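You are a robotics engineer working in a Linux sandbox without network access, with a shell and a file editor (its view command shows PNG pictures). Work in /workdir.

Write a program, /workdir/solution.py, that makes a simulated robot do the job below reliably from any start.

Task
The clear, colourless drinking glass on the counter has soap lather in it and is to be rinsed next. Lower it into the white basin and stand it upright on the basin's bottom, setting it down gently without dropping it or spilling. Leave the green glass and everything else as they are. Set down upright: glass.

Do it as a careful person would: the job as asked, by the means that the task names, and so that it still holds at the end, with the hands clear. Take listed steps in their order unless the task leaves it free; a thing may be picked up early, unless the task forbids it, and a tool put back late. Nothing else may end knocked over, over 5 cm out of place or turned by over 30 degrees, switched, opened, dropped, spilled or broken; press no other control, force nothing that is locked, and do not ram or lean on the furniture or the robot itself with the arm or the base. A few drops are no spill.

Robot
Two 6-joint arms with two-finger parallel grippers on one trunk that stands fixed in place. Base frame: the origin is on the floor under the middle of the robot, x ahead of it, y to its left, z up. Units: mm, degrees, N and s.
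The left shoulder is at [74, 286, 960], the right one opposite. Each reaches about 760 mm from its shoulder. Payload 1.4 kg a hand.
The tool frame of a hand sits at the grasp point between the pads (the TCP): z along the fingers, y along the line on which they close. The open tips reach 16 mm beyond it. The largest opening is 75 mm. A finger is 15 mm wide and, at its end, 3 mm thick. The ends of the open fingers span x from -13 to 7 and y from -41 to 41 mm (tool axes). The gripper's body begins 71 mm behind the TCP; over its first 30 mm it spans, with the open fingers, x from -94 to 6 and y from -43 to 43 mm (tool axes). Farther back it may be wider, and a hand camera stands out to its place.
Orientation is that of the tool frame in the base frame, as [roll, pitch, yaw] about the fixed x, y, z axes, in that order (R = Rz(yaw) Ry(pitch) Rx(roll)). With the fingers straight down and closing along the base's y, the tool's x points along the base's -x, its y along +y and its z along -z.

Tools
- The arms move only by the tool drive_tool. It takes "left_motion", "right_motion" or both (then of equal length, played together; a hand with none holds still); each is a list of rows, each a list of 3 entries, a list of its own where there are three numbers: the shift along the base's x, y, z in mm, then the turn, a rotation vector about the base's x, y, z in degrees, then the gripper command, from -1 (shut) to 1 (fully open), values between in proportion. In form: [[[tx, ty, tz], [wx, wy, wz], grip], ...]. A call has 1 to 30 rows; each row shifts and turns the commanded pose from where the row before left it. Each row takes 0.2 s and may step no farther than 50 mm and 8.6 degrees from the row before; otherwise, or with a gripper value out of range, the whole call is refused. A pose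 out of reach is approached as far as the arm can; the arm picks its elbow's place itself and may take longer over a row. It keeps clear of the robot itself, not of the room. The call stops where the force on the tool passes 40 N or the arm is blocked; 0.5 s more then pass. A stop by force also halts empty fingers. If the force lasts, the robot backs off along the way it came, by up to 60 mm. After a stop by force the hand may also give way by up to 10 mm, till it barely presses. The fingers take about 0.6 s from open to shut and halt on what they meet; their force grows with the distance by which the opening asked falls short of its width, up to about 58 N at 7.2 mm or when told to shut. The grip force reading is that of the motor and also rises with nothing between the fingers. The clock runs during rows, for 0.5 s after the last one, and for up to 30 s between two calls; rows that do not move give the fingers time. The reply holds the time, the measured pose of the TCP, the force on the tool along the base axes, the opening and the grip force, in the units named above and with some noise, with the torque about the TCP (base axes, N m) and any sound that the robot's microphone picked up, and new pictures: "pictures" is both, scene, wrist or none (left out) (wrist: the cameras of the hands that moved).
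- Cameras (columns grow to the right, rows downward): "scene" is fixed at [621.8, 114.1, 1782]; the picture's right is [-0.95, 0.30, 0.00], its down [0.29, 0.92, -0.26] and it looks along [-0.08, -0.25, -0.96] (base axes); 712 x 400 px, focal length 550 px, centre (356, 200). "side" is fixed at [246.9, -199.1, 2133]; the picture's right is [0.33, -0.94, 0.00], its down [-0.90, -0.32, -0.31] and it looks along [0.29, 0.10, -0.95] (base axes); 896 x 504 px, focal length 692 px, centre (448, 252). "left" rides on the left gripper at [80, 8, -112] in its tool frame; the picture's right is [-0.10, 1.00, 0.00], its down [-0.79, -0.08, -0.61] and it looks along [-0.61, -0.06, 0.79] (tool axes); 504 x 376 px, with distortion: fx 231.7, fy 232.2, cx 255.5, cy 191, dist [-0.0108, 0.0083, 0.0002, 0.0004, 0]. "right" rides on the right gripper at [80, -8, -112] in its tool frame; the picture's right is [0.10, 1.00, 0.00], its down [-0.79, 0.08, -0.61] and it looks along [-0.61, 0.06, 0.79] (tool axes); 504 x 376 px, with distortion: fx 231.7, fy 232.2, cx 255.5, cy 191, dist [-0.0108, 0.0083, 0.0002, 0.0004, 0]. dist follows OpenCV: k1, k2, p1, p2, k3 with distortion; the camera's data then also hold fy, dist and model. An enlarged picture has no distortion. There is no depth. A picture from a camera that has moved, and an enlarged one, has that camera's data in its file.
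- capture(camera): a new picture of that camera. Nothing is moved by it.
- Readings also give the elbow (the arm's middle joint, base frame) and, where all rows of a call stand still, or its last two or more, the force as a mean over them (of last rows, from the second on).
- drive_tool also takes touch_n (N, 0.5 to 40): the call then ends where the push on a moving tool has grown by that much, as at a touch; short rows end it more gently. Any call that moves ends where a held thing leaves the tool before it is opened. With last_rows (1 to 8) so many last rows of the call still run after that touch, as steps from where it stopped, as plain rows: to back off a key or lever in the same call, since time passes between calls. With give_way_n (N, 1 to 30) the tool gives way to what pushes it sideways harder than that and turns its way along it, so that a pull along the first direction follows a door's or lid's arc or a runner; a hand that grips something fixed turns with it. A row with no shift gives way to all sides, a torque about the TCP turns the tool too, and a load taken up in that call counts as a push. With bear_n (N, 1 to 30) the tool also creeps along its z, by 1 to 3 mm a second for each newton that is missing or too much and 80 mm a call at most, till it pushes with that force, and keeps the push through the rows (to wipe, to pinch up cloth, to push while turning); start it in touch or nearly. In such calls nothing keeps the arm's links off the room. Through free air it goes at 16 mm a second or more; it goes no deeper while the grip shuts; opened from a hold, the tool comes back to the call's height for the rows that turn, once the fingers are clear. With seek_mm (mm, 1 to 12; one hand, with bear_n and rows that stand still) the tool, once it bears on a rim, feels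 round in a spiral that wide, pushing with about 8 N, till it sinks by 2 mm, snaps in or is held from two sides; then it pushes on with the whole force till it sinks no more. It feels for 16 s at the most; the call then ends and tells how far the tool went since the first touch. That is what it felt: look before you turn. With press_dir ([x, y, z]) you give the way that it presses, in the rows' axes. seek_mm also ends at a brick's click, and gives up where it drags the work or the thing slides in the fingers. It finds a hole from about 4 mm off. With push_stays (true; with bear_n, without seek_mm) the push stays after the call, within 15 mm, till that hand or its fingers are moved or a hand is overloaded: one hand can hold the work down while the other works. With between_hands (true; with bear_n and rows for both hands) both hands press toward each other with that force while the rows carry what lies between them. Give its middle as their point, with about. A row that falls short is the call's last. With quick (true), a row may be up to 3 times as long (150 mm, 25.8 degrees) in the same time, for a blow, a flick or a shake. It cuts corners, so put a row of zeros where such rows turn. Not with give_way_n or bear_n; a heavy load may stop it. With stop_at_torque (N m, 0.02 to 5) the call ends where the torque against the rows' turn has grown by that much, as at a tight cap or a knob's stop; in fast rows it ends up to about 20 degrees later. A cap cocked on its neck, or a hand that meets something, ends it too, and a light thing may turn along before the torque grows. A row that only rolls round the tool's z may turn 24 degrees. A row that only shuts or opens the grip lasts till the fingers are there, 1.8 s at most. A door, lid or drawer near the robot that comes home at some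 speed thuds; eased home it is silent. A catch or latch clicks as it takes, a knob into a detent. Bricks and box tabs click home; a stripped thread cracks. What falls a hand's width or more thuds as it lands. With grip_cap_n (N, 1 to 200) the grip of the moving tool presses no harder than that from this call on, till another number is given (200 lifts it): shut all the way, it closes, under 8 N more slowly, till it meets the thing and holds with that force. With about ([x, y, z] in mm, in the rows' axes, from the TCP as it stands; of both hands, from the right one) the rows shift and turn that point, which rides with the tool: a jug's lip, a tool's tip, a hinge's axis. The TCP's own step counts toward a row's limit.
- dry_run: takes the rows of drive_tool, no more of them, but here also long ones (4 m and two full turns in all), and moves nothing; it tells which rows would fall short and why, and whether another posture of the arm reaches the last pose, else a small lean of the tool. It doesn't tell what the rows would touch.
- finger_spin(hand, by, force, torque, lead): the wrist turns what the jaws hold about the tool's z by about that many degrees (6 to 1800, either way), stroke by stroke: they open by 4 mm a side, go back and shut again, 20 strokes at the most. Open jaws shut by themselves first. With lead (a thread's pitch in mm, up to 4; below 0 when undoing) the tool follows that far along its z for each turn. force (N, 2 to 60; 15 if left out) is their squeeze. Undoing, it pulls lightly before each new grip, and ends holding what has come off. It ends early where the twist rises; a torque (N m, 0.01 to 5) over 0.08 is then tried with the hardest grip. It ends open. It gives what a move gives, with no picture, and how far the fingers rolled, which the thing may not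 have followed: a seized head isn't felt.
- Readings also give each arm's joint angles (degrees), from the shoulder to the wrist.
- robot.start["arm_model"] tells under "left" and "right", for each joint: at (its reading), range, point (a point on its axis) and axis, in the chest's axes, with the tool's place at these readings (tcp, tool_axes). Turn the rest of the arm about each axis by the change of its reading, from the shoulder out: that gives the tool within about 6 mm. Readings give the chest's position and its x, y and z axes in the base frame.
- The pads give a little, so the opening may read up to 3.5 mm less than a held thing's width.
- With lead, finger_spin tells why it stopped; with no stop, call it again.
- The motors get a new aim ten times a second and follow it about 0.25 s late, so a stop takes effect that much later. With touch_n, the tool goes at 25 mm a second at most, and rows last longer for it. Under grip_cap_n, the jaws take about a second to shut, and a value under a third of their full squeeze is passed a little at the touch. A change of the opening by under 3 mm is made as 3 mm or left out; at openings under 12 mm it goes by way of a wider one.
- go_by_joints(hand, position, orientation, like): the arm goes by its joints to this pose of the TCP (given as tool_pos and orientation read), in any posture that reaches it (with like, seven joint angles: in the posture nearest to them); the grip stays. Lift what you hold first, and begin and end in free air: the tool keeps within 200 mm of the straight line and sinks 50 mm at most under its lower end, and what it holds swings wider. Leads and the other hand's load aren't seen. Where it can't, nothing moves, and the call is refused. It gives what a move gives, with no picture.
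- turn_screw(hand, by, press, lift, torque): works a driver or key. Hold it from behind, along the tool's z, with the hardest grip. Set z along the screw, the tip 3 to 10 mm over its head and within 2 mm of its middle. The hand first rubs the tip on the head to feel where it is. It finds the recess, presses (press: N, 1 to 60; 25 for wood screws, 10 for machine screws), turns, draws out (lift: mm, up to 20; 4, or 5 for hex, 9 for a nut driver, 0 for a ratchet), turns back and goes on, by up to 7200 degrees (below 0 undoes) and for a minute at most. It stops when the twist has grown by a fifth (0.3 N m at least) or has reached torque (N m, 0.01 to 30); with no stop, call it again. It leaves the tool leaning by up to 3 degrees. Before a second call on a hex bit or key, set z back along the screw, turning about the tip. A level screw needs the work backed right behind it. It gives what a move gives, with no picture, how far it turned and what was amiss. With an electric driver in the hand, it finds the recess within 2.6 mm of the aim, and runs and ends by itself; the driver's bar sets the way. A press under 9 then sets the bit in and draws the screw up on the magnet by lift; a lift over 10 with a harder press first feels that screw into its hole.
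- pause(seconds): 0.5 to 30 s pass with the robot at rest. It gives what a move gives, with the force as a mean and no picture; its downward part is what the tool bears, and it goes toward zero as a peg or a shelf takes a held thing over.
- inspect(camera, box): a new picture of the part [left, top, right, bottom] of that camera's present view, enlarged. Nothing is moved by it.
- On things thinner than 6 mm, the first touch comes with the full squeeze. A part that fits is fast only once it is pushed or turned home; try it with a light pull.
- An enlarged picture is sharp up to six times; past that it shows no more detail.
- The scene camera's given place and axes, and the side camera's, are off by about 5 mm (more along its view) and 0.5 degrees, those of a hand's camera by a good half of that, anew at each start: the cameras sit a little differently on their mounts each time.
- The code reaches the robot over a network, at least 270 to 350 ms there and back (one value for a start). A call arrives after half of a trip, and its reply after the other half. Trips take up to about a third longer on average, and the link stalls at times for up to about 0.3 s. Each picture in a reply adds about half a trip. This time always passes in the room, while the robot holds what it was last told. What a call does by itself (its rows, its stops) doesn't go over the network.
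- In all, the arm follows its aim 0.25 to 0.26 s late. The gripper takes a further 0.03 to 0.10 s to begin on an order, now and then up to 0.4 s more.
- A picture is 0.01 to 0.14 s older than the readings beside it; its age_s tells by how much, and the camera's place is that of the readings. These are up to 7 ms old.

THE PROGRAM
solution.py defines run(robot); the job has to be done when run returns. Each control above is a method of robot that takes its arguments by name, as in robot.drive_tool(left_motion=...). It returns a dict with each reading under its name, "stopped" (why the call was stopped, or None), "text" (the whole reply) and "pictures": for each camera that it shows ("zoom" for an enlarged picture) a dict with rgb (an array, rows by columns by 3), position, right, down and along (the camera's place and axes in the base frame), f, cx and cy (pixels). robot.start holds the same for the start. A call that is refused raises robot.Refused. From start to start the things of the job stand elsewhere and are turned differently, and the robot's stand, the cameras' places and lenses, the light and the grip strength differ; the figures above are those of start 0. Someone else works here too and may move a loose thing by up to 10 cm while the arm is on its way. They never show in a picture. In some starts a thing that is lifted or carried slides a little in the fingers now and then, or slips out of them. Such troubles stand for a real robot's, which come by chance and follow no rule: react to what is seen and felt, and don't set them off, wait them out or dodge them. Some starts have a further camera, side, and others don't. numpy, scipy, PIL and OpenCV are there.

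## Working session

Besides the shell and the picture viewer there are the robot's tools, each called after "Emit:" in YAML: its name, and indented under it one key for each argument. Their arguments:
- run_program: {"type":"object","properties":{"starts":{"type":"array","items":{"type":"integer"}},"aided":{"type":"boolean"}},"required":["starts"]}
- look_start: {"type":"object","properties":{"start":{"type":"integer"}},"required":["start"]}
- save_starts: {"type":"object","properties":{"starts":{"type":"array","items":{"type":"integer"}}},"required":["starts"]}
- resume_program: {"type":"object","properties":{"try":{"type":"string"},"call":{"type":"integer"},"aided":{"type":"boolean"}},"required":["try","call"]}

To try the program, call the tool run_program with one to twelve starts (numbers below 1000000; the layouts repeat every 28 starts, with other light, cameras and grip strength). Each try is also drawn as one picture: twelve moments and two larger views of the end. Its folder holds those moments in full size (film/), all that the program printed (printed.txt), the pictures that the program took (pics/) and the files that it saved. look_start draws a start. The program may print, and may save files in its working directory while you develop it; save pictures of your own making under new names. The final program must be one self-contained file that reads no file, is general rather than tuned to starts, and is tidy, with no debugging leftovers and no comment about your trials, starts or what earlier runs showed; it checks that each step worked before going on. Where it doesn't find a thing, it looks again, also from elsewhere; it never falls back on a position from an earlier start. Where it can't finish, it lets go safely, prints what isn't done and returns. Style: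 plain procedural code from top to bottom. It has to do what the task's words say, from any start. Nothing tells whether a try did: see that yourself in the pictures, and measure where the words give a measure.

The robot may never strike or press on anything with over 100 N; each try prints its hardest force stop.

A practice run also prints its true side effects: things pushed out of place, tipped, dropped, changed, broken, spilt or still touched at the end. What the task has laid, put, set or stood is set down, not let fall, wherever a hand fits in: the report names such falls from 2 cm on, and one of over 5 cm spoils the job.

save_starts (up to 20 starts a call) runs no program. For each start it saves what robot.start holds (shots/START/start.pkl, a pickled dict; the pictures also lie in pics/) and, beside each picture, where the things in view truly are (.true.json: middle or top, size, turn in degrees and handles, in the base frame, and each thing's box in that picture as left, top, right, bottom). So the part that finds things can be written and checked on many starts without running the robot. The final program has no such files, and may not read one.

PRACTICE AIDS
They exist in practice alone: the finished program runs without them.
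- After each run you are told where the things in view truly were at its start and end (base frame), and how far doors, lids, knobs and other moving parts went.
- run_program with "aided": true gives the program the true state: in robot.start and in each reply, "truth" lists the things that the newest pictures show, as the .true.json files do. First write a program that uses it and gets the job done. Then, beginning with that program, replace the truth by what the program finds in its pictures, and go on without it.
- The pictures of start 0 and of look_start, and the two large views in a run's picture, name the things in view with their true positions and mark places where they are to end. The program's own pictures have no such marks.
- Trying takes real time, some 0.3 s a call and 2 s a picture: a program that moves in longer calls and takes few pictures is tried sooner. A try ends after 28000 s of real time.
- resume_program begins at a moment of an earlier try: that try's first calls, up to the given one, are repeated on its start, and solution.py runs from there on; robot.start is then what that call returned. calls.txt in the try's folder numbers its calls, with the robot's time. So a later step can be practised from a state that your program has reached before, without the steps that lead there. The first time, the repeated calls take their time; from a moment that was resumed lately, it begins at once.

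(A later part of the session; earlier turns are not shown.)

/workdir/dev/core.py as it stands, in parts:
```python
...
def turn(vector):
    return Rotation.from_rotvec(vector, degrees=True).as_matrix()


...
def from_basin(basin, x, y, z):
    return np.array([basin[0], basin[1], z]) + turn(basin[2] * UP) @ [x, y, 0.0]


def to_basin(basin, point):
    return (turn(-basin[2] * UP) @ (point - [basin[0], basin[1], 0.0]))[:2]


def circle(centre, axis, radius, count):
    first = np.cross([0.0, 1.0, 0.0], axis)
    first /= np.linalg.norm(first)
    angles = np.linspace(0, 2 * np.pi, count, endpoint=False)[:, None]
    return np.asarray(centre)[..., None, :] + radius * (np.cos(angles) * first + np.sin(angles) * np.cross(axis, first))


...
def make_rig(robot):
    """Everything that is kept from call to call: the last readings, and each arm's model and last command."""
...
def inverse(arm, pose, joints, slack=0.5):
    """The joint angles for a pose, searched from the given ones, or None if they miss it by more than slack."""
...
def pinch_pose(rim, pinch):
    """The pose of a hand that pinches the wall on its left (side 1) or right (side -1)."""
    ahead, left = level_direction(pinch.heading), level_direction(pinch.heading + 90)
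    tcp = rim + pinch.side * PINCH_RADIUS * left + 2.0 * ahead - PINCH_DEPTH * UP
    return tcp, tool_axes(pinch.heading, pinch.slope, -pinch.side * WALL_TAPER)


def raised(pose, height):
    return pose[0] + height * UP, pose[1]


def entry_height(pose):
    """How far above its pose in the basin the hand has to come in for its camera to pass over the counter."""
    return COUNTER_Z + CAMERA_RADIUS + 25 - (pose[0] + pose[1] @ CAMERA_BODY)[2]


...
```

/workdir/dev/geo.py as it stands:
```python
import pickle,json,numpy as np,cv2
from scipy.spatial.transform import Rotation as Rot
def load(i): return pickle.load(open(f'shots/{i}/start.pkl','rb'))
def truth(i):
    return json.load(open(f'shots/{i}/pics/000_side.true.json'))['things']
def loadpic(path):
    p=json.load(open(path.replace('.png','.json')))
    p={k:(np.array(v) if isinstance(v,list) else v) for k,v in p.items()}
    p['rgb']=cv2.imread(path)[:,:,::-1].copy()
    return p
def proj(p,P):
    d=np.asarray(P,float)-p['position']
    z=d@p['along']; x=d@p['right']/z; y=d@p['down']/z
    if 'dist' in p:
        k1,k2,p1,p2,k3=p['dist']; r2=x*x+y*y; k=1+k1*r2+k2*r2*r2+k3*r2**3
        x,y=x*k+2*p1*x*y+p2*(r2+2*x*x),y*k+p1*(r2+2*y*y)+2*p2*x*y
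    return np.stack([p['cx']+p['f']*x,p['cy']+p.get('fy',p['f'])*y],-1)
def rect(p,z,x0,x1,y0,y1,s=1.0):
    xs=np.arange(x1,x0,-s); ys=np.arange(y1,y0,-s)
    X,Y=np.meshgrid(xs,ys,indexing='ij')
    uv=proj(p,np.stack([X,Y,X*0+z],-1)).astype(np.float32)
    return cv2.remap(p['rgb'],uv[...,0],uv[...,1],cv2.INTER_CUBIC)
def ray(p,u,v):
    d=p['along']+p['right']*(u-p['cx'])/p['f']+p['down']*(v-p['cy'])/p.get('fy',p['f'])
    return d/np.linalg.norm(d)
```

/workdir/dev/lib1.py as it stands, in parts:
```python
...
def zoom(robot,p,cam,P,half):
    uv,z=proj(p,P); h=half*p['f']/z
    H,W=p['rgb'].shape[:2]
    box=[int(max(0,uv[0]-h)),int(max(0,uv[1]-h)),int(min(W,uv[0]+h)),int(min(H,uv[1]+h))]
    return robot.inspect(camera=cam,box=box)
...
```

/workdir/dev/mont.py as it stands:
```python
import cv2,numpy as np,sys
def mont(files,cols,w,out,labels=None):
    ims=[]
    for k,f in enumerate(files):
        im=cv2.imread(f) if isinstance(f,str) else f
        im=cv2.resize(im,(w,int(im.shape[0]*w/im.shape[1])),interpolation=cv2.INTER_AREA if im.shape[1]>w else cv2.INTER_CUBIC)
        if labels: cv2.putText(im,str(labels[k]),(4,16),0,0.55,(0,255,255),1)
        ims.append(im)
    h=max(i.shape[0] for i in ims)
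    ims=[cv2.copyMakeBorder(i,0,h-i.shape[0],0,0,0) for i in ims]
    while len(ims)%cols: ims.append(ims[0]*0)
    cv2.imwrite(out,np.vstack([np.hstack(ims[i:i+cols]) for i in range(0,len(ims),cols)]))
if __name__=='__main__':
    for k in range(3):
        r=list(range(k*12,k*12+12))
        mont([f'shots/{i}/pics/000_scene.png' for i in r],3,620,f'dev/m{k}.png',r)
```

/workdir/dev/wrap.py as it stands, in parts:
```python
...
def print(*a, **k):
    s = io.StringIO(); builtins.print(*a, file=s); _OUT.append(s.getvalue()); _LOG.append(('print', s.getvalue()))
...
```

```bash
cd /workdir && cat > dev/t3.py <<'EOF'
import sys; sys.path.insert(0,'dev')
import core as c, geo, numpy as np, pickle
from types import SimpleNamespace as S
np.set_printoptions(precision=0,suppress=True,linewidth=220)
st=geo.load(15); rig=c.make_rig(S(start=st)); arm=rig.arms['left']
print(arm.points, arm.axes.round(2)*100, arm.tcp, arm.limits, arm.at)
basin=np.array([717.,103,0])
for x,y in ((10,60),(0,70),(-10,75),(-25,80)):
  print('spot',x,y)
  for slope in (48,54,60,66,72):
    row=[]
    for heading in range(-80,-39,5):
        rim=c.from_basin(basin,x,y,763)
        pose=c.pinch_pose(rim,S(heading=heading,slope=slope,side=-1))
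        cam=pose[0]+pose[1]@c.CAMERA_BODY
        room=c.BASIN_HALF-[0,17]-np.abs(c.to_basin(basin,cam))-20
        j=[c.inverse(arm,c.raised(pose,h),arm.at) for h in (c.entry_height(pose),0)]
        row.append(f"{heading}:r{room[0]:.0f},{room[1]:.0f} e"+','.join('--' if k is None else f'{k[2]:.0f}' for k in j))
    print(slope,' | '.join(row))
EOF
python3 dev/t3.py; grep -h ' l .*\(put_in_basin\|set_down\)' runs/014_start127/trace.txt runs/011_start18/trace.txt runs/013_start46/trace.txt | cut -c1-120
```

```text
[[  60.  300.  919.]
 [  74.  286.  960.]
 [ 134.  227. 1210.]
 [ 312.   50. 1232.]
 [ 340.   21. 1159.]
 [ 313.   49. 1123.]] [[   0.    0. -100.]
 [  71.   71.    0.]
 [  71.   71.    0.]
 [  71.   71.    0.]
 [  71.  -71.    1.]
 [  -1.    0.  100.]] [270.  49. 992.] [[-148.  173.]
 [ -88.  118.]
 [   2.  175.]
 [ -88.   88.]
 [   2.  178.]
 [-118.  118.]] [45. 18. 80. 81. 90. 45.]
spot 10 60
48 -80:r68,-0 e--,-- | -75:r56,6 e--,-- | -70:r45,13 e--,-- | -65:r34,20 e--,-- | -60:r25,29 e--,-- | -55:r16,39 e--,24 | -50:r8,49 e--,32 | -45:r1,60 e26,36 | -40:r-6,71 e30,39
54 -80:r69,-1 e--,-- | -75:r57,5 e--,-- | -70:r46,11 e--,-- | -65:r35,19 e--,-- | -60:r25,28 e20,35 | -55:r16,37 e35,42 | -50:r8,47 e41,47 | -45:r1,58 e45,50 | -40:r-5,70 e48,52
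60 -80:r70,-1 e--,-- | -75:r58,5 e--,-- | -70:r47,12 e--,-- | -65:r37,19 e23,36 | -60:r27,28 e39,46 | -55:r18,37 e47,52 | -50:r10,47 e52,56 | -45:r2,58 e56,59 | -40:r-4,69 e58,61
66 -80:r72,1 e--,-- | -75:r60,7 e--,-- | -70:r49,13 e--,30 | -65:r39,21 e39,44 | -60:r29,29 e49,52 | -55:r20,38 e56,58 | -50:r12,48 e60,62 | -45:r5,58 e64,65 | -40:r-1,70 e66,67
72 -80:r74,5 e--,-- | -75:r63,10 e--,-- | -70:r52,16 e34,38 | -65:r42,24 e48,50 | -60:r32,32 e56,57 | -55:r24,41 e62,62 | -50:r16,50 e67,66 | -45:r9,60 e70,68 | -40:r2,71 e72,70
spot 0 70
48 -80:r58,-10 e--,-- | -75:r46,-4 e--,-- | -70:r35,3 e--,-- | -65:r24,10 e--,-- | -60:r15,19 e--,32 | -55:r6,29 e30,40 | -50:r-2,39 e37,44 | -45:r-9,50 e41,47 | -40:r-16,61 e43,49
54 -80:r59,-11 e--,-- | -75:r47,-5 e--,-- | -70:r36,1 e--,-- | -65:r25,9 e21,36 | -60:r15,18 e37,45 | -55:r6,27 e45,51 | -50:r-2,37 e50,55 | -45:r-9,48 e53,58 | -40:r-15,60 e55,59
60 -80:r60,-11 e--,-- | -75:r48,-5 e--,-- | -70:r37,2 e--,33 | -65:r27,9 e38,45 | -60:r17,18 e48,53 | -55:r8,27 e54,58 | -50:r-0,37 e59,62 | -45:r-8,48 e62,65 | -40:r-14,59 e64,67
66 -80:r62,-9 e--,-- | -75:r50,-3 e--,-- | -70:r39,3 e33,41 | -65:r29,11 e47,52 | -60:r19,19 e56,59 | -55:r10,28 e62,64 | -50:r2,38 e66,67 | -45:r-5,48 e69,70 | -40:r-11,60 e71,72
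72 -80:r64,-5 e--,-- | -75:r53,0 e--,29 | -70:r42,6 e44,47 | -65:r32,14 e55,56 | -60:r22,22 e62,62 | -55:r14,31 e68,67 | -50:r6,40 e72,71 | -45:r-1,50 e75,73 | -40:r-8,61 e77,75
spot -10 75
48 -80:r48,-15 e--,-- | -75:r36,-9 e--,-- | -70:r25,-2 e--,-- | -65:r14,5 e20,35 | -60:r5,14 e35,43 | -55:r-4,24 e42,49 | -50:r-12,34 e46,52 | -45:r-19,45 e49,54 | -40:r-26,56 e51,56
54 -80:r49,-16 e--,-- | -75:r37,-10 e--,-- | -70:r26,-4 e--,35 | -65:r15,4 e37,46 | -60:r5,13 e47,53 | -55:r-4,22 e52,57 | -50:r-12,32 e57,61 | -45:r-19,43 e60,63 | -40:r-25,55 e61,65
60 -80:r50,-16 e--,-- | -75:r38,-10 e--,23 | -70:r27,-3 e34,43 | -65:r17,4 e47,53 | -60:r7,13 e55,59 | -55:r-2,22 e60,64 | -50:r-10,32 e64,67 | -45:r-18,43 e67,70 | -40:r-24,54 e69,72
66 -80:r52,-14 e--,-- | -75:r40,-8 e--,33 | -70:r29,-2 e43,49 | -65:r19,6 e54,58 | -60:r9,14 e62,64 | -55:r0,23 e67,69 | -50:r-8,33 e71,72 | -45:r-15,43 e74,75 | -40:r-21,55 e76,77
72 -80:r54,-10 e--,-- | -75:r43,-5 e33,40 | -70:r32,1 e51,54 | -65:r22,9 e60,62 | -60:r12,17 e67,68 | -55:r4,26 e72,72 | -50:r-4,35 e76,75 | -45:r-11,45 e79,78 | -40:r-18,56 e81,80
spot -25 80
48 -80:r33,-20 e--,-- | -75:r21,-14 e--,27 | -70:r10,-7 e30,41 | -65:r-1,0 e42,49 | -60:r-10,9 e49,55 | -55:r-19,19 e53,59 | -50:r-27,29 e57,61 | -45:r-34,40 e59,63 | -40:r-41,51 e61,65
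54 -80:r34,-21 e--,-- | -75:r22,-15 e--,36 | -70:r11,-9 e40,48 | -65:r0,-1 e50,56 | -60:r-10,8 e57,62 | -55:r-19,17 e62,66 | -50:r-27,27 e65,69 | -45:r-34,38 e68,71 | -40:r-40,50 e69,72
60 -80:r35,-21 e--,-- | -75:r23,-15 e31,42 | -70:r12,-8 e47,54 | -65:r2,-1 e57,62 | -60:r-8,8 e63,67 | -55:r-17,17 e68,71 | -50:r-25,27 e72,75 | -45:r-33,38 e74,77 | -40:r-39,49 e76,78
66 -80:r37,-19 e--,22 | -75:r25,-13 e39,47 | -70:r14,-7 e54,58 | -65:r4,1 e63,66 | -60:r-6,9 e69,71 | -55:r-15,18 e74,76 | -50:r-23,28 e77,79 | -45:r-30,38 e80,81 | -40:r-36,50 e82,83
72 -80:r39,-15 e--,29 | -75:r28,-10 e46,51 | -70:r17,-4 e60,62 | -65:r7,4 e68,69 | -60:r-3,12 e74,74 | -55:r-11,21 e79,78 | -50:r-19,30 e82,81 | -45:r-26,40 e85,84 | -40:r-33,51 e87,86
40 t103 l set_opening<take_glass<put_in_basin 9 [489.8 141.6 899.7] Fz 2.6 w 10.5 el 128.4 []   
42 t107 l move<carry<put_in_basin 8 [614.4 135.2 919.7] Fz -1.6 w 10.2 el 79.0 []   
46 t114 l move<carry<set_down 5 [694.  133.6 780.8] Fz 0.7 w 10.2 el 49.3 []   
47 t116 l lower_to_rest<set_down<put_in_basin 3 [693.8 133.3 775.9] Fz -0.4 w 10.2 el 49.3 []   
48 t117 l lower_to_rest<set_down<put_in_basin 3 [693.3 134.1 769.7] Fz 2.8 w 10.2 el 49.3 []   
49 t119 l lower_to_rest<set_down<put_in_basin 3 [691.6 133.9 762.1] Fz 0.8 w 10.2 el 49.4 []   
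50 t120 l lower_to_rest<set_down<put_in_basin 3 [695.9 133.4 761.7] Fz 2.0 w 9.9 el 47.9 []   
51 t122 l lower_to_rest<set_down<put_in_basin 3 [697.6 132.9 761.9] Fz 0.1 w 9.9 el 47.9 []   
52 t123 l lower_to_rest<set_down<put_in_basin 3 [699.5 132.4 760.8] Fz 1.6 w 9.9 el 48.5 []   
53 t124 l let_go<set_down<put_in_basin 2 [699.6 132.8 761.7] Fz -1.2 w 9.9 el 48.6 []   
54 t128 l set_opening<let_go<set_down 12 [699.8 132.4 762.2] Fz 0.4 w 44.0 el 48.5 []   
55 t130 l move<let_go<set_down 8 [700.  131.9 816.2] Fz -2.5 w 44.0 el 47.9 []   
56 t132 l move<put_in_basin<do_job 7 [696.8 132.5 884.8] Fz -2.1 w 44.0 el 42.6 []   
43 t102 l set_opening<take_glass<put_in_basin 9 [495.4 154.8 883.5] Fz 2.7 w 9.1 el 128.7 [([509.0, 180.0, 863.0], 3, 81
45 t106 l move<carry<put_in_basin 8 [617.2 149.4 900.4] Fz -1.4 w 8.8 el 75.2 [([634.0, 171.0, 876.0], 4, 829.0)]   
46 t108 l move<carry<put_in_basin 6 [691.4 149.1 837.8] Fz -2.7 w 8.4 el 31.6 [([723.0, 170.0, 846.0], 3, 801.0)]   
49 t113 l move<carry<set_down 5 [699.9 147.7 766.5] Fz 0.9 w 8.4 el 35.6 [([713.0, 172.0, 742.0], 3, 698.0)]   
50 t114 l lower_to_rest<set_down<put_in_basin 3 [699.3 147.6 757.8] Fz -0.2 w 8.4 el 35.0 [([712.0, 172.0, 734.0], 3, 68
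51 t116 l lower_to_rest<set_down<put_in_basin 3 [700.8 146.9 753.2] Fz 1.6 w 8.4 el 35.0 [([715.0, 172.0, 731.0], 3, 687
52 t117 l lower_to_rest<set_down<put_in_basin 3 [700.7 147.4 753.3] Fz 0.9 w 8.4 el 35.7 [([714.0, 172.0, 730.0], 3, 685
53 t118 l lower_to_rest<set_down<put_in_basin 3 [699.6 147.5 746.5] Fz 0.3 w 8.4 el 35.4 [([713.0, 172.0, 723.0], 3, 678
54 t120 l lower_to_rest<set_down<put_in_basin 3 [701.5 147.2 745.8] Fz 1.2 w 8.4 el 34.2 [([714.0, 172.0, 722.0], 3, 678
55 t121 l lower_to_rest<set_down<put_in_basin 3 [703.7 147.  745.1] Fz 2.4 w 8.4 el 34.0 [([717.0, 171.0, 722.0], 3, 677
56 t122 l lower_to_rest<set_down<put_in_basin 3 [706.6 145.8 744.5] Fz 2.8 w 8.4 el 32.6 [([720.0, 171.0, 722.0], 3, 677
57 t124 l lower_to_rest<set_down<put_in_basin 3 [708.1 146.3 744.1] Fz 4.7 w 8.4 el 31.7 [([721.0, 171.0, 722.0], 3, 677
58 t125 l let_go<set_down<put_in_basin 2 [708.5 147.  744.9] Fz -1.6 w 8.4 el 29.2 [([721.0, 171.0, 722.0], 3, 677.0)]  
59 t129 l set_opening<let_go<set_down 12 [710.6 145.9 747.6] Fz 0.0 w 43.8 el 28.5 [([723.0, 166.0, 720.0], 5, 673.0)]  
60 t131 l move<let_go<set_down 8 [706.4 146.7 794.6] Fz -2.1 w 43.8 el 35.6 [([723.0, 166.0, 720.0], 5, 673.0)]   
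61 t133 l move<put_in_basin<do_job 4 [695.9 148.  815.6] Fz -1.2 w 43.8 el 39.2 [([723.0, 166.0, 720.0], 5, 673.0)]   
63 t137 l move<put_in_basin<do_job 5 [700.3 149.  871.8] Fz -1.1 w 43.8 el 29.1 [([723.0, 166.0, 720.0], 5, 673.0)]   
38 t84 l set_opening<take_glass<put_in_basin 9 [495.6 168.4 885.1] Fz 1.9 w 7.4 el 126.3 [([512.0, 195.0, 863.0], 1, 819
40 t88 l move<carry<put_in_basin 8 [623.1 155.5 902.1] Fz -1.4 w 7.0 el 73.2 [([641.0, 176.0, 875.0], 4, 829.0)]   
47 t100 l move<carry<set_down 4 [704.4 151.4 765.4] Fz 0.6 w 7.0 el 34.4 [([719.0, 176.0, 739.0], 3, 694.0)]   
48 t102 l lower_to_rest<set_down<put_in_basin 3 [704.3 151.1 760.9] Fz 0.4 w 7.0 el 34.1 [([718.0, 176.0, 734.0], 3, 690
49 t103 l lower_to_rest<set_down<put_in_basin 3 [704.6 151.5 755.4] Fz 0.6 w 7.0 el 34.5 [([719.0, 176.0, 729.0], 3, 685
50 t104 l lower_to_rest<set_down<put_in_basin 3 [703.9 151.3 749.9] Fz 3.1 w 7.0 el 33.8 [([718.0, 176.0, 724.0], 3, 680
51 t106 l lower_to_rest<set_down<put_in_basin 3 [705.3 151.9 748.4] Fz 2.1 w 7.0 el 33.1 [([719.0, 176.0, 723.0], 3, 678
52 t107 l lower_to_rest<set_down<put_in_basin 3 [706.9 151.  748.1] Fz 3.0 w 7.0 el 32.9 [([721.0, 175.0, 723.0], 3, 678
53 t109 l lower_to_rest<set_down<put_in_basin 3 [707.2 151.  747.7] Fz 3.6 w 7.0 el 35.0 [([723.0, 175.0, 722.0], 2, 678
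54 t110 l let_go<set_down<put_in_basin 2 [706.5 150.9 748.1] Fz 0.0 w 7.0 el 35.9 [([723.0, 175.0, 722.0], 2, 678.0)]   
55 t113 l set_opening<let_go<set_down 12 [708.2 150.4 749.8] Fz -0.6 w 44.1 el 35.3 [([720.0, 171.0, 720.0], 5, 674.0)] 
56 t116 l move<let_go<set_down 8 [709.2 151.8 803.2] Fz -2.4 w 44.1 el 36.1 [([720.0, 171.0, 720.0], 5, 674.0)]   
57 t118 l move<put_in_basin<do_job 7 [700.5 152.6 851.2] Fz -1.2 w 44.1 el 24.1 [([720.0, 171.0, 720.0], 5, 674.0)]   
```

View /workdir/runs/014_start102/film.png

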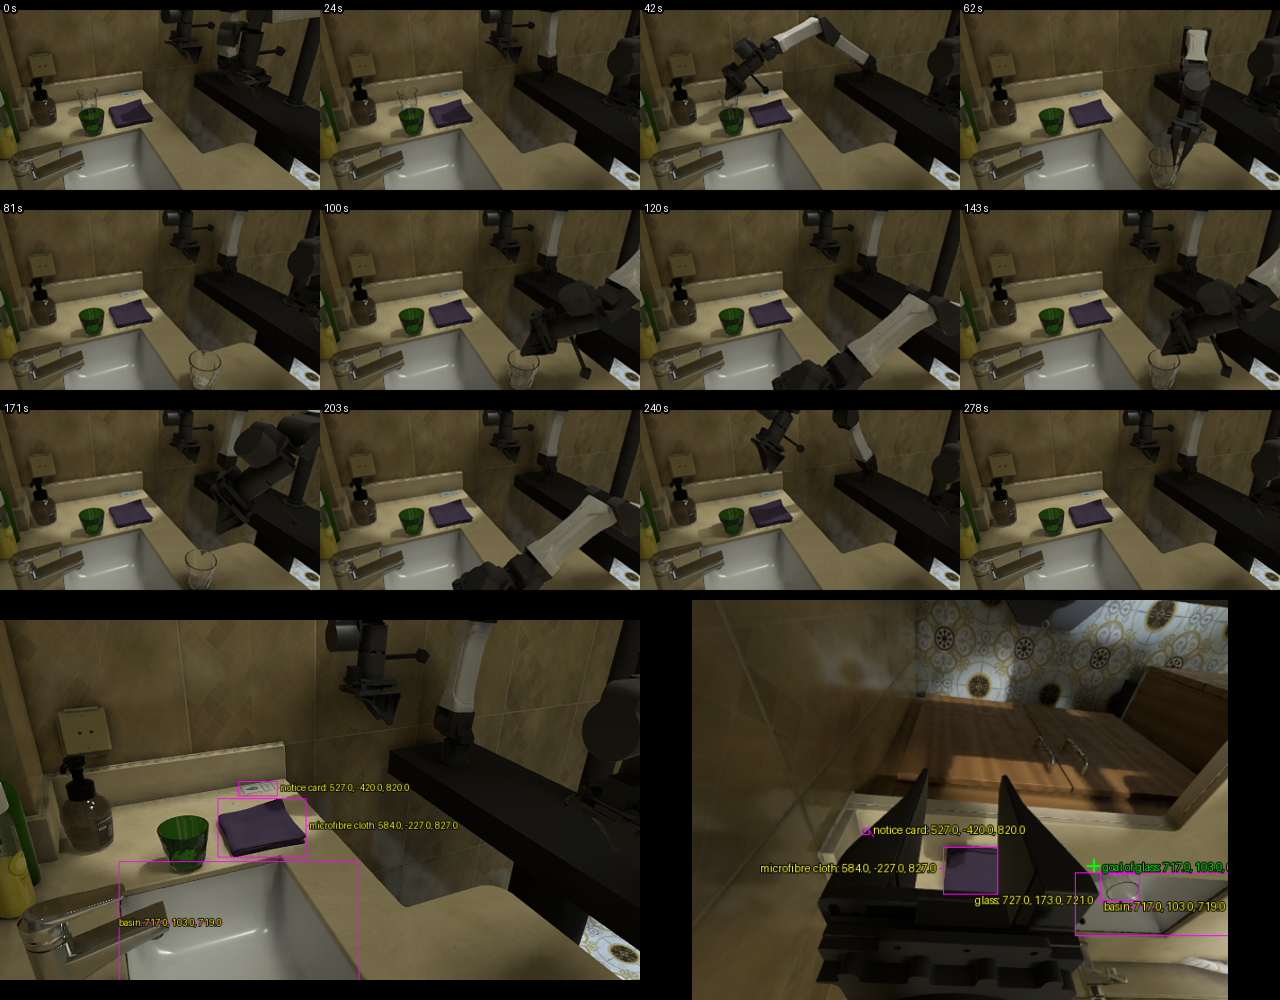

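```bash
cd /workdir && cat > dev/jt.py <<'EOF'
import sys; sys.path.insert(0,'dev')
import core as c, geo, numpy as np, pickle
from types import SimpleNamespace as S
np.set_printoptions(precision=1,suppress=True,linewidth=220)
d,a,b=sys.argv[1],int(sys.argv[2]),int(sys.argv[3])
st=geo.load(18); rig=c.make_rig(S(start=st)); arm=rig.arms['left']
L=[l for l in pickle.load(open('runs/'+d+'/log.pkl','rb')) if l[0]!='print']
for n,(name,kw,r) in enumerate(L,1):
    if a<=n<=b and name=='drive_tool':
        rows=kw.get('left_motion')
        j=np.array(r['left_joint angles'])[c.JOINTS]
        print(n,np.array(r['left_tool_pos']),np.array(r['left_orientation']),j,'d',np.sum([x[0] for x in rows],0),np.sum([x[1] for x in rows],0),'F',r['left_force'],r['left_wrist_torque'])
        if len(sys.argv)>4: print(r['text'][:600])
EOF
python3 dev/jt.py 014_start102 39 55; python3 dev/jt.py 014_start102 51 51 t;  python3 dev/jt.py 014_start102 85 100
```

```text
39 [499.8 168.7 922.6] [168.3  54.3 124.2] [ 10.   12.5 119.1  -2.2  64.6 -27.6] d [ 2.9 -0.4 52.8] [-0.7 -1.1 -0.4] F [-0.3, -0.5, -5.0] [0.01, -0.05, -0.02]
40 [625.6 156.1 906.3] [168.3  54.9 109.4] [  6.1  44.5  72.6  19.8  50.4 -42.3] d [126.4 -10.6 -27.8] [  0.4   0.7 -15.1] F [-8.3, -0.8, -2.8] [0.01, 0.01, 0.1]
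41 [698.2 155.4 853.5] [170.9  54.2 111.4] [  5.4  77.7  20.5  41.   49.9 -43.1] d [ 76.2   0.4 -37.9] [-0.2 -0.9  0.1] F [7.2, -1.6, -2.1] [0.05, 0.26, 0.06]
42 [707.2 154.9 880.5] [165.4  55.9 106.7] [  5.3  76.5  18.5  40.4  49.6 -43. ] d [ 7.8 -0.4 31.7] [-0.5 -4.1 -0. ] F [6.2, -1.2, -2.9] [0.02, 0.25, 0.06]
43 [706.9 155.  783.7] [167.3  55.6 108. ] [  5.2  80.6  31.7  24.3  49.2 -43.2] d [  -1.2    0.3 -109. ] [ 0.4  2.9 -0.2] F [-11.5, 0.2, 0.1] [0.0, 0.08, 0.03]
44 [709.4 156.1 786. ] [166.6  55.3 107.7] [  5.2  81.5  29.3  25.8  49.7 -43.4] d [ 4.5  0.9 18.3] [ 0.6 -1.2  0.6] F [-4.6, -0.2, -2.0] [-0.09, -0.02, 0.01]
45 [707.4 154.1 794.3] [166.3  55.4 107.2] [  5.4  79.2  32.3  24.9  49.7 -43.4] d [-3.  -2.4  3.5] [-0.4  0.3 -0.4] F [-12.4, -0.1, -0.7] [-0.04, -0.04, -0.06]
46 [715.7 155.2 780.3] [163.9  56.  105.2] [  5.2  83.7  26.9  24.3  49.5 -43.6] d [  2.    1.3 -35.4] [-0.4  0.2 -0.1] F [3.7, -0.9, -0.3] [0.03, 0.12, 0.01]
47 [713.3 155.1 772.9] [164.8  55.8 106. ] [  5.2  83.8  28.2  23.5  49.5 -43.6] d [ 0.  0. -5.] [0. 0. 0.] F [-3.8, 0.8, -0.1] [0.04, 0.13, 0.04]
48 [714.5 155.6 769. ] [164.9  55.8 106.1] [  5.2  85.8  24.9  24.8  49.5 -43.6] d [ 1.4  0.1 -5. ] [0. 0. 0.] F [4.3, -0.4, 0.0] [0.05, 0.2, 0.05]
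49 [714.9 155.6 758.2] [165.2  55.7 106.4] [  5.2  88.5  21.8  25.4  49.5 -43.5] d [ 0.7 -0.2 -5. ] [0. 0. 0.] F [5.4, -0.9, -1.5] [0.02, 0.14, 0.05]
50 [713.4 156.  750.7] [166.1  55.5 107.1] [  5.1  90.   20.3  26.1  49.5 -43.5] d [ 0.5 -0.2 -5. ] [0. 0. 0.] F [1.6, -0.1, -2.2] [0.08, 0.17, 0.02]
51 [729.5 153.7 775.9] [157.8  57.2 100.2] [  5.2  90.2  16.8  24.4  49.5 -43.4] d [ 1.4 -0.5 -5. ] [0. 0. 0.] F [-4.1, 1.0, 3.0] [0.11, -0.07, 0.07]
52 [730.7 151.7 779.5] [150.4  58.2  92.6] [  5.1  82.6  33.8  11.4  48.3 -44.4] d [-8.3  0.9 -5. ] [0. 0. 0.] F [-8.2, 0.1, 2.0] [0.03, -0.2, 0.02]
53 [707.5 156.2 760.3] [167.   55.5 108.1] [  5.2  83.2  31.9  21.4  49.6 -43.1] d [ 2.7 -0.4 27.8] [0.4 0.8 0.8] F [-2.3, -0.3, -3.0] [-0.1, 0.01, -0.04]
54 [713.7 155.  809.8] [163.9  55.9 105.6] [  5.3  78.9  30.1  25.7  49.9 -43.1] d [ 4.1 -2.  49.2] [-0.  -2.2 -0.5] F [-0.2, 0.3, -3.0] [-0.08, 0.03, -0.05]
55 [711.6 153.6 897.7] [160.7  56.9 102.5] [  5.3  73.3  22.4  37.   49.4 -43.2] d [-9.4 -1.1 70.8] [-0.6  0.6 -0.4] F [2.9, 0.1, -1.1] [0.0, -0.03, 0.0]
51 [729.5 153.7 775.9] [157.8  57.2 100.2] [  5.2  90.2  16.8  24.4  49.5 -43.4] d [ 1.4 -0.5 -5. ] [0. 0. 0.] F [-4.1, 1.0, 3.0] [0.11, -0.07, 0.07]
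clock: 122.7
left_tool_pos: [729.5, 153.7, 775.9]
left_orientation: [157.8, 57.2, 100.2]
left_force: [-4.1, 1.0, 3.0]
left_wrist_torque: [0.11, -0.07, 0.07]
left_grip_width: 6.1
left_finger_force: 53.0
left_joint angles: [5.2, 90.2, 0.0, 16.8, 24.4, 49.5, -43.4]
left_elbow: [343.0, 273.9, 958.8]
right_tool_pos: [266.4, -301.8, 999.3]
right_orientation: [178.6, -1.1, 178.6]
right_force: [1.8, -0.2, 0.7]
right_wrist_torque: [0.03, -0.05, 0.0]
right_grip_width: 43.7
right_finger_force: 0.0
right_joint angles: [-1.6, -3.7, 0.0, 104.0, 80.8, 88.6, -0.2]
right_elbow: [63.0, -300.0, 1223.0]
left join
85 [701.8 156.6 775.3] [169.3  54.7 109.8] [  5.2  80.7  32.7  24.9  49.6 -43.5] d [  2.3  -1.4 -97.8] [0.6 1.4 0.2] F [-7.0, 0.4, -1.5] [-0.05, 0.09, 0.01]
86 [710.2 155.7 803. ] [165.3  55.8 106.5] [  5.2  78.9  31.3  25.5  49.5 -43.4] d [ 6.6 -2.6 34. ] [-0.7 -2.5 -0.3] F [4.6, -0.5, -4.4] [-0.01, 0.07, 0.0]
87 [710.8 154.6 802.4] [165.1  55.9 106.1] [  5.2  79.4  30.5  25.7  49.4 -43.5] d [ -5.7  -0.6 -24.9] [ 0.1  2.2 -0.2] F [-3.8, 0.1, 0.5] [-0.04, 0.05, 0.06]
88 [706.6 154.7 793.9] [167.   55.7 107.9] [  5.2  79.   32.9  24.6  49.3 -43.1] d [ -6.    0.1 -13.3] [0.1 1.8 0.2] F [-5.7, 0.8, 0.9] [0.04, -0.02, 0.02]
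89 [712.5 153.9 778.3] [165.1  56.1 106.2] [  5.3  82.6  29.6  23.1  49.4 -43.2] d [  7.8  -0.1 -14.4] [ 0.4 -2.2 -0. ] F [-1.3, 0.7, 0.4] [-0.05, 0.09, 0.02]
90 [709.8 153.8 769. ] [166.   55.9 107. ] [  5.3  82.8  30.9  22.2  49.4 -43.2] d [ 0.  0. -5.] [0. 0. 0.] F [-5.7, 0.5, 0.1] [-0.04, 0.11, 0.02]
91 [710.7 153.5 760.9] [166.6  55.7 107.5] [  5.3  85.8  26.6  23.8  49.4 -43.2] d [ 1.6  0.1 -5. ] [0. 0. 0.] F [4.8, -0.6, -0.9] [-0.04, 0.21, -0.02]
92 [711.3 153.8 754.1] [166.8  55.7 107.7] [  5.3  87.8  24.   24.6  49.4 -43.2] d [ 1.1  0.2 -5. ] [0. 0. 0.] F [3.4, 0.6, -0.2] [-0.04, 0.12, 0.01]
93 [713.7 153.4 751.8] [165.9  55.9 106.9] [  5.3  88.9  22.5  24.4  49.4 -43.2] d [ 0.7  0.1 -5. ] [0. 0. 0.] F [4.7, -1.0, -1.2] [-0.04, 0.18, -0.01]
94 [715.2 153.6 750.8] [164.5  56.2 105.7] [  5.3  88.2  24.7  22.1  49.3 -43.2] d [-0.7  0.3 -5. ] [0. 0. 0.] F [-4.4, 0.8, 0.3] [0.02, 0.02, 0.01]
95 [715.1 153.5 750.1] [163.6  56.4 105. ] [  5.3  87.1  27.4  20.   49.3 -43.2] d [-1.6  0.2 -5. ] [0. 0. 0.] F [-13.3, 0.7, 2.9] [-0.03, -0.06, 0.0]
96 [715.2 153.5 750.3] [162.7  56.6 104.1] [  5.3  85.9  30.   18.   49.2 -43.2] d [-1.6  0.2 -5. ] [0. 0. 0.] F [-7.2, 0.5, 2.2] [0.02, 0.09, 0.04]
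97 [712.5 154.8 750.3] [162.8  56.7 104.3] [  5.2  84.   33.9  16.   49.2 -43.2] d [ 0.9  1.3 11.1] [-0.3 -0.   0.6] F [-15.5, 0.1, 2.3] [-0.04, -0.12, -0.08]
98 [716.3 153.9 756.1] [161.9  56.7 103.5] [  5.2  84.9  31.   17.6  49.3 -43.3] d [0. 0. 0.] [0. 0. 0.] F [-2.5, 0.6, -0.3] [-0.03, 0.04, -0.03]
99 [719.6 153.1 815.1] [160.5  57.  102.3] [  5.2  79.3  29.3  24.1  49.2 -43.4] d [ 2.7 -0.9 68. ] [-0.2 -1.2 -0.3] F [6.7, -0.9, -1.6] [0.03, -0.02, 0.01]
100 [704.3 155.6 866.3] [167.9  55.1 109. ] [  5.3  78.4  17.   41.6  49.8 -43.1] d [-12.4   2.4  62.4] [0.7 3.  1. ] F [5.8, -1.0, -2.4] [-0.03, 0.16, -0.04]
```

```bash
cd /workdir && cat > dev/jt2.py <<'EOF'
import sys; sys.path.insert(0,'dev')
import core as c, geo, numpy as np, pickle
from types import SimpleNamespace as S
np.set_printoptions(precision=0,suppress=True,linewidth=220)
def chain(arm,joints):
    R,s,P=np.eye(3),np.zeros(3),[]
    for p,a,st in zip(arm.points,arm.axes,c.turn(arm.axes*(joints-arm.at)[:,None])):
        P.append(R@p+s); s,R=s+R@(p-st@p),R@st
    return P
if __name__=='__main__':
  st=geo.load(18); rig=c.make_rig(S(start=st)); arm=rig.arms['left']
  for d,a,b in (('014_start102',47,53),('014_start102',92,97),('014_start127',50,52),('014_start100',48,52),('013_start46',50,53)):
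    L=[l for l in pickle.load(open('runs/'+d+'/log.pkl','rb')) if l[0]!='print']
    for n,(name,kw,r) in enumerate(L,1):
        if a<=n<=b and name=='drive_tool':
            j=np.array(r['left_joint angles'])[c.JOINTS]
            print(d,n,j,np.array(r['left_tool_pos']),*chain(arm,j)[2:])
EOF
python3 dev/jt2.py; ls runs/014_start102/film; python3 dev/jt.py 014_start102 51 52 t | grep -v '^\(right\|left\)_' | head -30; sed -n 48,56p runs/014_start102/calls.txt | cut -c1-300
```

```text
014_start102 47 [  5.  84.  28.  24.  50. -44.] [713. 155. 773.] [341. 274. 988.] [590. 252. 952.] [670. 244. 927.] [658. 222. 880.]
014_start102 48 [  5.  86.  25.  25.  50. -44.] [714. 156. 769.] [342. 274. 979.] [592. 252. 949.] [671. 244. 924.] [660. 222. 877.]
014_start102 49 [  5.  88.  22.  25.  50. -44.] [715. 156. 758.] [343. 274. 967.] [592. 251. 938.] [672. 244. 913.] [660. 222. 866.]
014_start102 50 [  5.  90.  20.  26.  50. -44.] [713. 156. 751.] [343. 275. 960.] [593. 252. 931.] [672. 245. 905.] [660. 223. 858.]
014_start102 51 [  5.  90.  17.  24.  50. -43.] [730. 154. 776.] [343. 274. 959.] [594. 251. 945.] [675. 244. 925.] [667. 222. 878.]
014_start102 52 [  5.  83.  34.  11.  48. -44.] [731. 152. 780.] [341. 275. 994.] [586. 253. 939.] [668. 246. 925.] [663. 223. 877.]
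014_start102 53 [  5.  83.  32.  21.  50. -43.] [708. 156. 760.] [341. 274. 991.] [587. 252. 942.] [667. 245. 915.] [654. 223. 868.]
014_start102 92 [  5.  88.  24.  25.  49. -43.] [711. 154. 754.] [343. 274. 970.] [591. 251. 935.] [671. 243. 908.] [658. 221. 862.]
014_start102 93 [  5.  89.  22.  24.  49. -43.] [714. 153. 752.] [343. 274. 965.] [592. 251. 932.] [671. 243. 906.] [660. 221. 859.]
014_start102 94 [  5.  88.  25.  22.  49. -43.] [715. 154. 751.] [343. 274. 968.] [591. 251. 928.] [671. 243. 904.] [659. 221. 857.]
014_start102 95 [  5.  87.  27.  20.  49. -43.] [715. 154. 750.] [343. 274. 973.] [589. 251. 926.] [669. 243. 903.] [659. 221. 856.]
014_start102 96 [  5.  86.  30.  18.  49. -43.] [715. 154. 750.] [342. 274. 979.] [588. 251. 926.] [668. 244. 903.] [658. 221. 856.]
014_start102 97 [  5.  84.  34.  16.  49. -43.] [712. 155. 750.] [341. 274. 987.] [585. 252. 926.] [665. 245. 903.] [655. 223. 856.]
014_start127 50 [  7.  76.  48.   8.  49. -39.] [696. 133. 762.] [ 335.  266. 1022.] [569. 237. 933.] [650. 228. 913.] [640. 205. 865.]
014_start127 51 [  7.  77.  48.   7.  49. -39.] [698. 133. 762.] [ 335.  266. 1021.] [569. 237. 931.] [650. 228. 912.] [641. 205. 864.]
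014_start127 52 [  7.  77.  48.   5.  49. -39.] [700. 132. 761.] [ 335.  266. 1020.] [568. 238. 928.] [649. 228. 910.] [641. 205. 862.]
014_start100 48 [ 10.  64.  63.  17.  60. -47.] [640. 142. 763.] [ 314.  256. 1074.] [542. 216. 972.] [615. 203. 934.] [598. 188. 887.]
014_start100 49 [ 10.  65.  63.  17.  60. -47.] [640. 142. 760.] [ 315.  255. 1072.] [542. 216. 968.] [615. 203. 930.] [598. 188. 883.]
014_start100 50 [ 10.  65.  63.  16.  60. -47.] [643. 141. 759.] [ 315.  255. 1071.] [541. 215. 966.] [616. 202. 930.] [599. 187. 882.]
014_start100 51 [ 10.  65.  64.  14.  60. -47.] [646. 140. 759.] [ 316.  255. 1071.] [540. 215. 963.] [615. 202. 928.] [599. 187. 880.]
014_start100 52 [ 10.  65.  66.  12.  59. -47.] [645. 140. 758.] [ 315.  255. 1073.] [537. 216. 960.] [613. 203. 926.] [597. 187. 878.]
013_start46 50 [  5.  84.  34.  19.  49. -44.] [704. 151. 750.] [341. 273. 990.] [585. 250. 931.] [665. 243. 904.] [652. 221. 858.]
013_start46 51 [  5.  84.  33.  19.  49. -44.] [705. 152. 748.] [341. 273. 987.] [586. 250. 928.] [665. 243. 902.] [653. 221. 856.]
013_start46 52 [  6.  84.  33.  18.  49. -44.] [707. 151. 748.] [341. 273. 986.] [586. 249. 927.] [665. 242. 901.] [653. 219. 855.]
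013_start46 53 [  5.  84.  35.  16.  49. -44.] [707. 151. 748.] [341. 273. 989.] [584. 250. 925.] [664. 243. 900.] [652. 221. 854.]
00_0s.png
01_24s.png
02_42s.png
03_62s.png
04_81s.png
05_100s.png
06_120s.png
07_143s.png
08_171s.png
09_203s.png
10_240s.png
11_278s.png
51 [729.5 153.7 775.9] [157.8  57.2 100.2] [  5.2  90.2  16.8  24.4  49.5 -43.4] d [ 1.4 -0.5 -5. ] [0. 0. 0.] F [-4.1, 1.0, 3.0] [0.11, -0.07, 0.07]
clock: 122.7
left join
52 [730.7 151.7 779.5] [150.4  58.2  92.6] [  5.1  82.6  33.8  11.4  48.3 -44.4] d [-8.3  0.9 -5. ] [0. 0. 0.] F [-8.2, 0.1, 2.0] [0.03, -0.2, 0.02]
clock: 124.1
left joints
48 118.2 s drive_tool
49 119.7 s drive_tool
50 121.1 s drive_tool
51 122.7 s drive_tool
52 124.1 s drive_tool
53 125.8 s drive_tool
54 127.5 s drive_tool
55 129.6 s drive_tool
56 131.8 s drive_tool
```

```bash
cd /workdir && ls runs/014_start102/pics | grep zoom.png; python3 - <<'EOF'
import sys,glob; sys.path.insert(0,'dev')
from mont import mont
f=sorted(glob.glob('runs/014_start102/pics/*zoom.png'))[:6]+sorted(glob.glob('runs/014_start130/pics/*zoom.png'))
mont(f,5,360,'dev/m.png',[x[9:17]+x[-13:-9] for x in f])
EOF
grep -h ' r .*\(set_down\|carry_to_front\)' runs/014_start127/trace.txt | cut -c1-110
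```

```text
005_zoom.png
007_zoom.png
094_zoom.png
095_zoom.png
131_zoom.png
132_zoom.png
133_zoom.png
134_zoom.png
135_zoom.png
18 t54 r move<carry<carry_to_front 17 [ 493.1 -118.   932.8] Fz -1.2 w 7.1 el 107.3 []   
19 t58 r move<carry<carry_to_front 17 [481.1 194.9 933.9] Fz -1.1 w 7.1 el 19.3 []   
22 t62 r move<carry<set_down 6 [482.3 192.7 920.2] Fz 0.3 w 7.1 el 34.8 []   
23 t64 r lower_to_rest<set_down<relay 3 [482.3 192.1 912.5] Fz -0.9 w 7.1 el 36.4 []   
24 t65 r lower_to_rest<set_down<relay 3 [482.2 192.  907.8] Fz -0.8 w 7.1 el 37.8 []   
25 t67 r lower_to_rest<set_down<relay 3 [482.1 192.3 903.2] Fz -1.5 w 7.1 el 39.2 []   
26 t68 r lower_to_rest<set_down<relay 3 [482.7 192.9 901.2] Fz -1.4 w 7.1 el 40.1 []   
27 t70 r lower_to_rest<set_down<relay 3 [483.2 193.6 901.4] Fz -0.4 w 7.1 el 41.4 []   
28 t71 r lower_to_rest<set_down<relay 3 [483.4 194.2 901.5] Fz 0.7 w 7.1 el 43.2 []   
29 t73 r lower_to_rest<set_down<relay 3 [483.1 193.8 901.4] Fz 1.4 w 7.1 el 45.0 []   
30 t74 r let_go<set_down<relay 2 [483.6 192.8 900.8] Fz -0.2 w 7.1 el 44.9 []   
31 t77 r set_opening<let_go<set_down 12 [485.7 195.  903.9] Fz 0.0 w 44.0 el 44.7 []   
32 t80 r move<let_go<set_down 8 [484.5 195.9 959.4] Fz -0.9 w 44.0 el 23.8 []   
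```

View /workdir/dev/m.png

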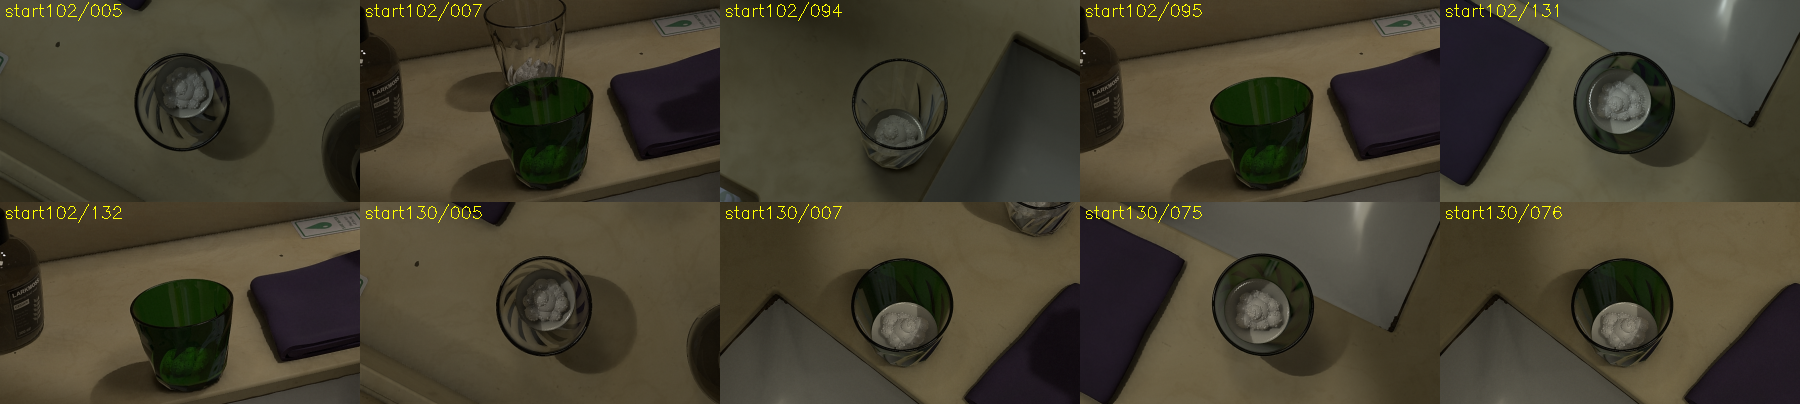

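```bash
cd /workdir && python3 - <<'EOF'
import sys,glob; sys.path.insert(0,'dev')
import geo,cv2,numpy as np
p=geo.loadpic('shots/0/pics/000_side.png')
im=geo.rect(p,820,330,930,-560,560,1.0)
im=cv2.resize(np.clip(im[:,:,::-1]*1.6,0,255).astype(np.uint8),None,fx=1.5,fy=1.5)
def px(x,y): return (int((560-(y+103))*1.5),int((930-(x+667))*1.5))
for x in range(-300,201,50):
    cv2.line(im,px(x,440),px(x,455),(0,255,255),1); cv2.putText(im,str(x),px(x,438),0,0.45,(0,255,255),1)
for y in range(-600,401,50):
    cv2.line(im,px(-320,y),px(-335,y),(0,255,255),1); cv2.putText(im,str(y),px(-312,y+10),0,0.45,(0,255,255),1)
for y in (75,0,-75): cv2.circle(im,px(-208 if y==75 else -190,y),45,(0,0,255),1)
cv2.imwrite('dev/m.png',im)
EOF
```

```text
(no output)
```

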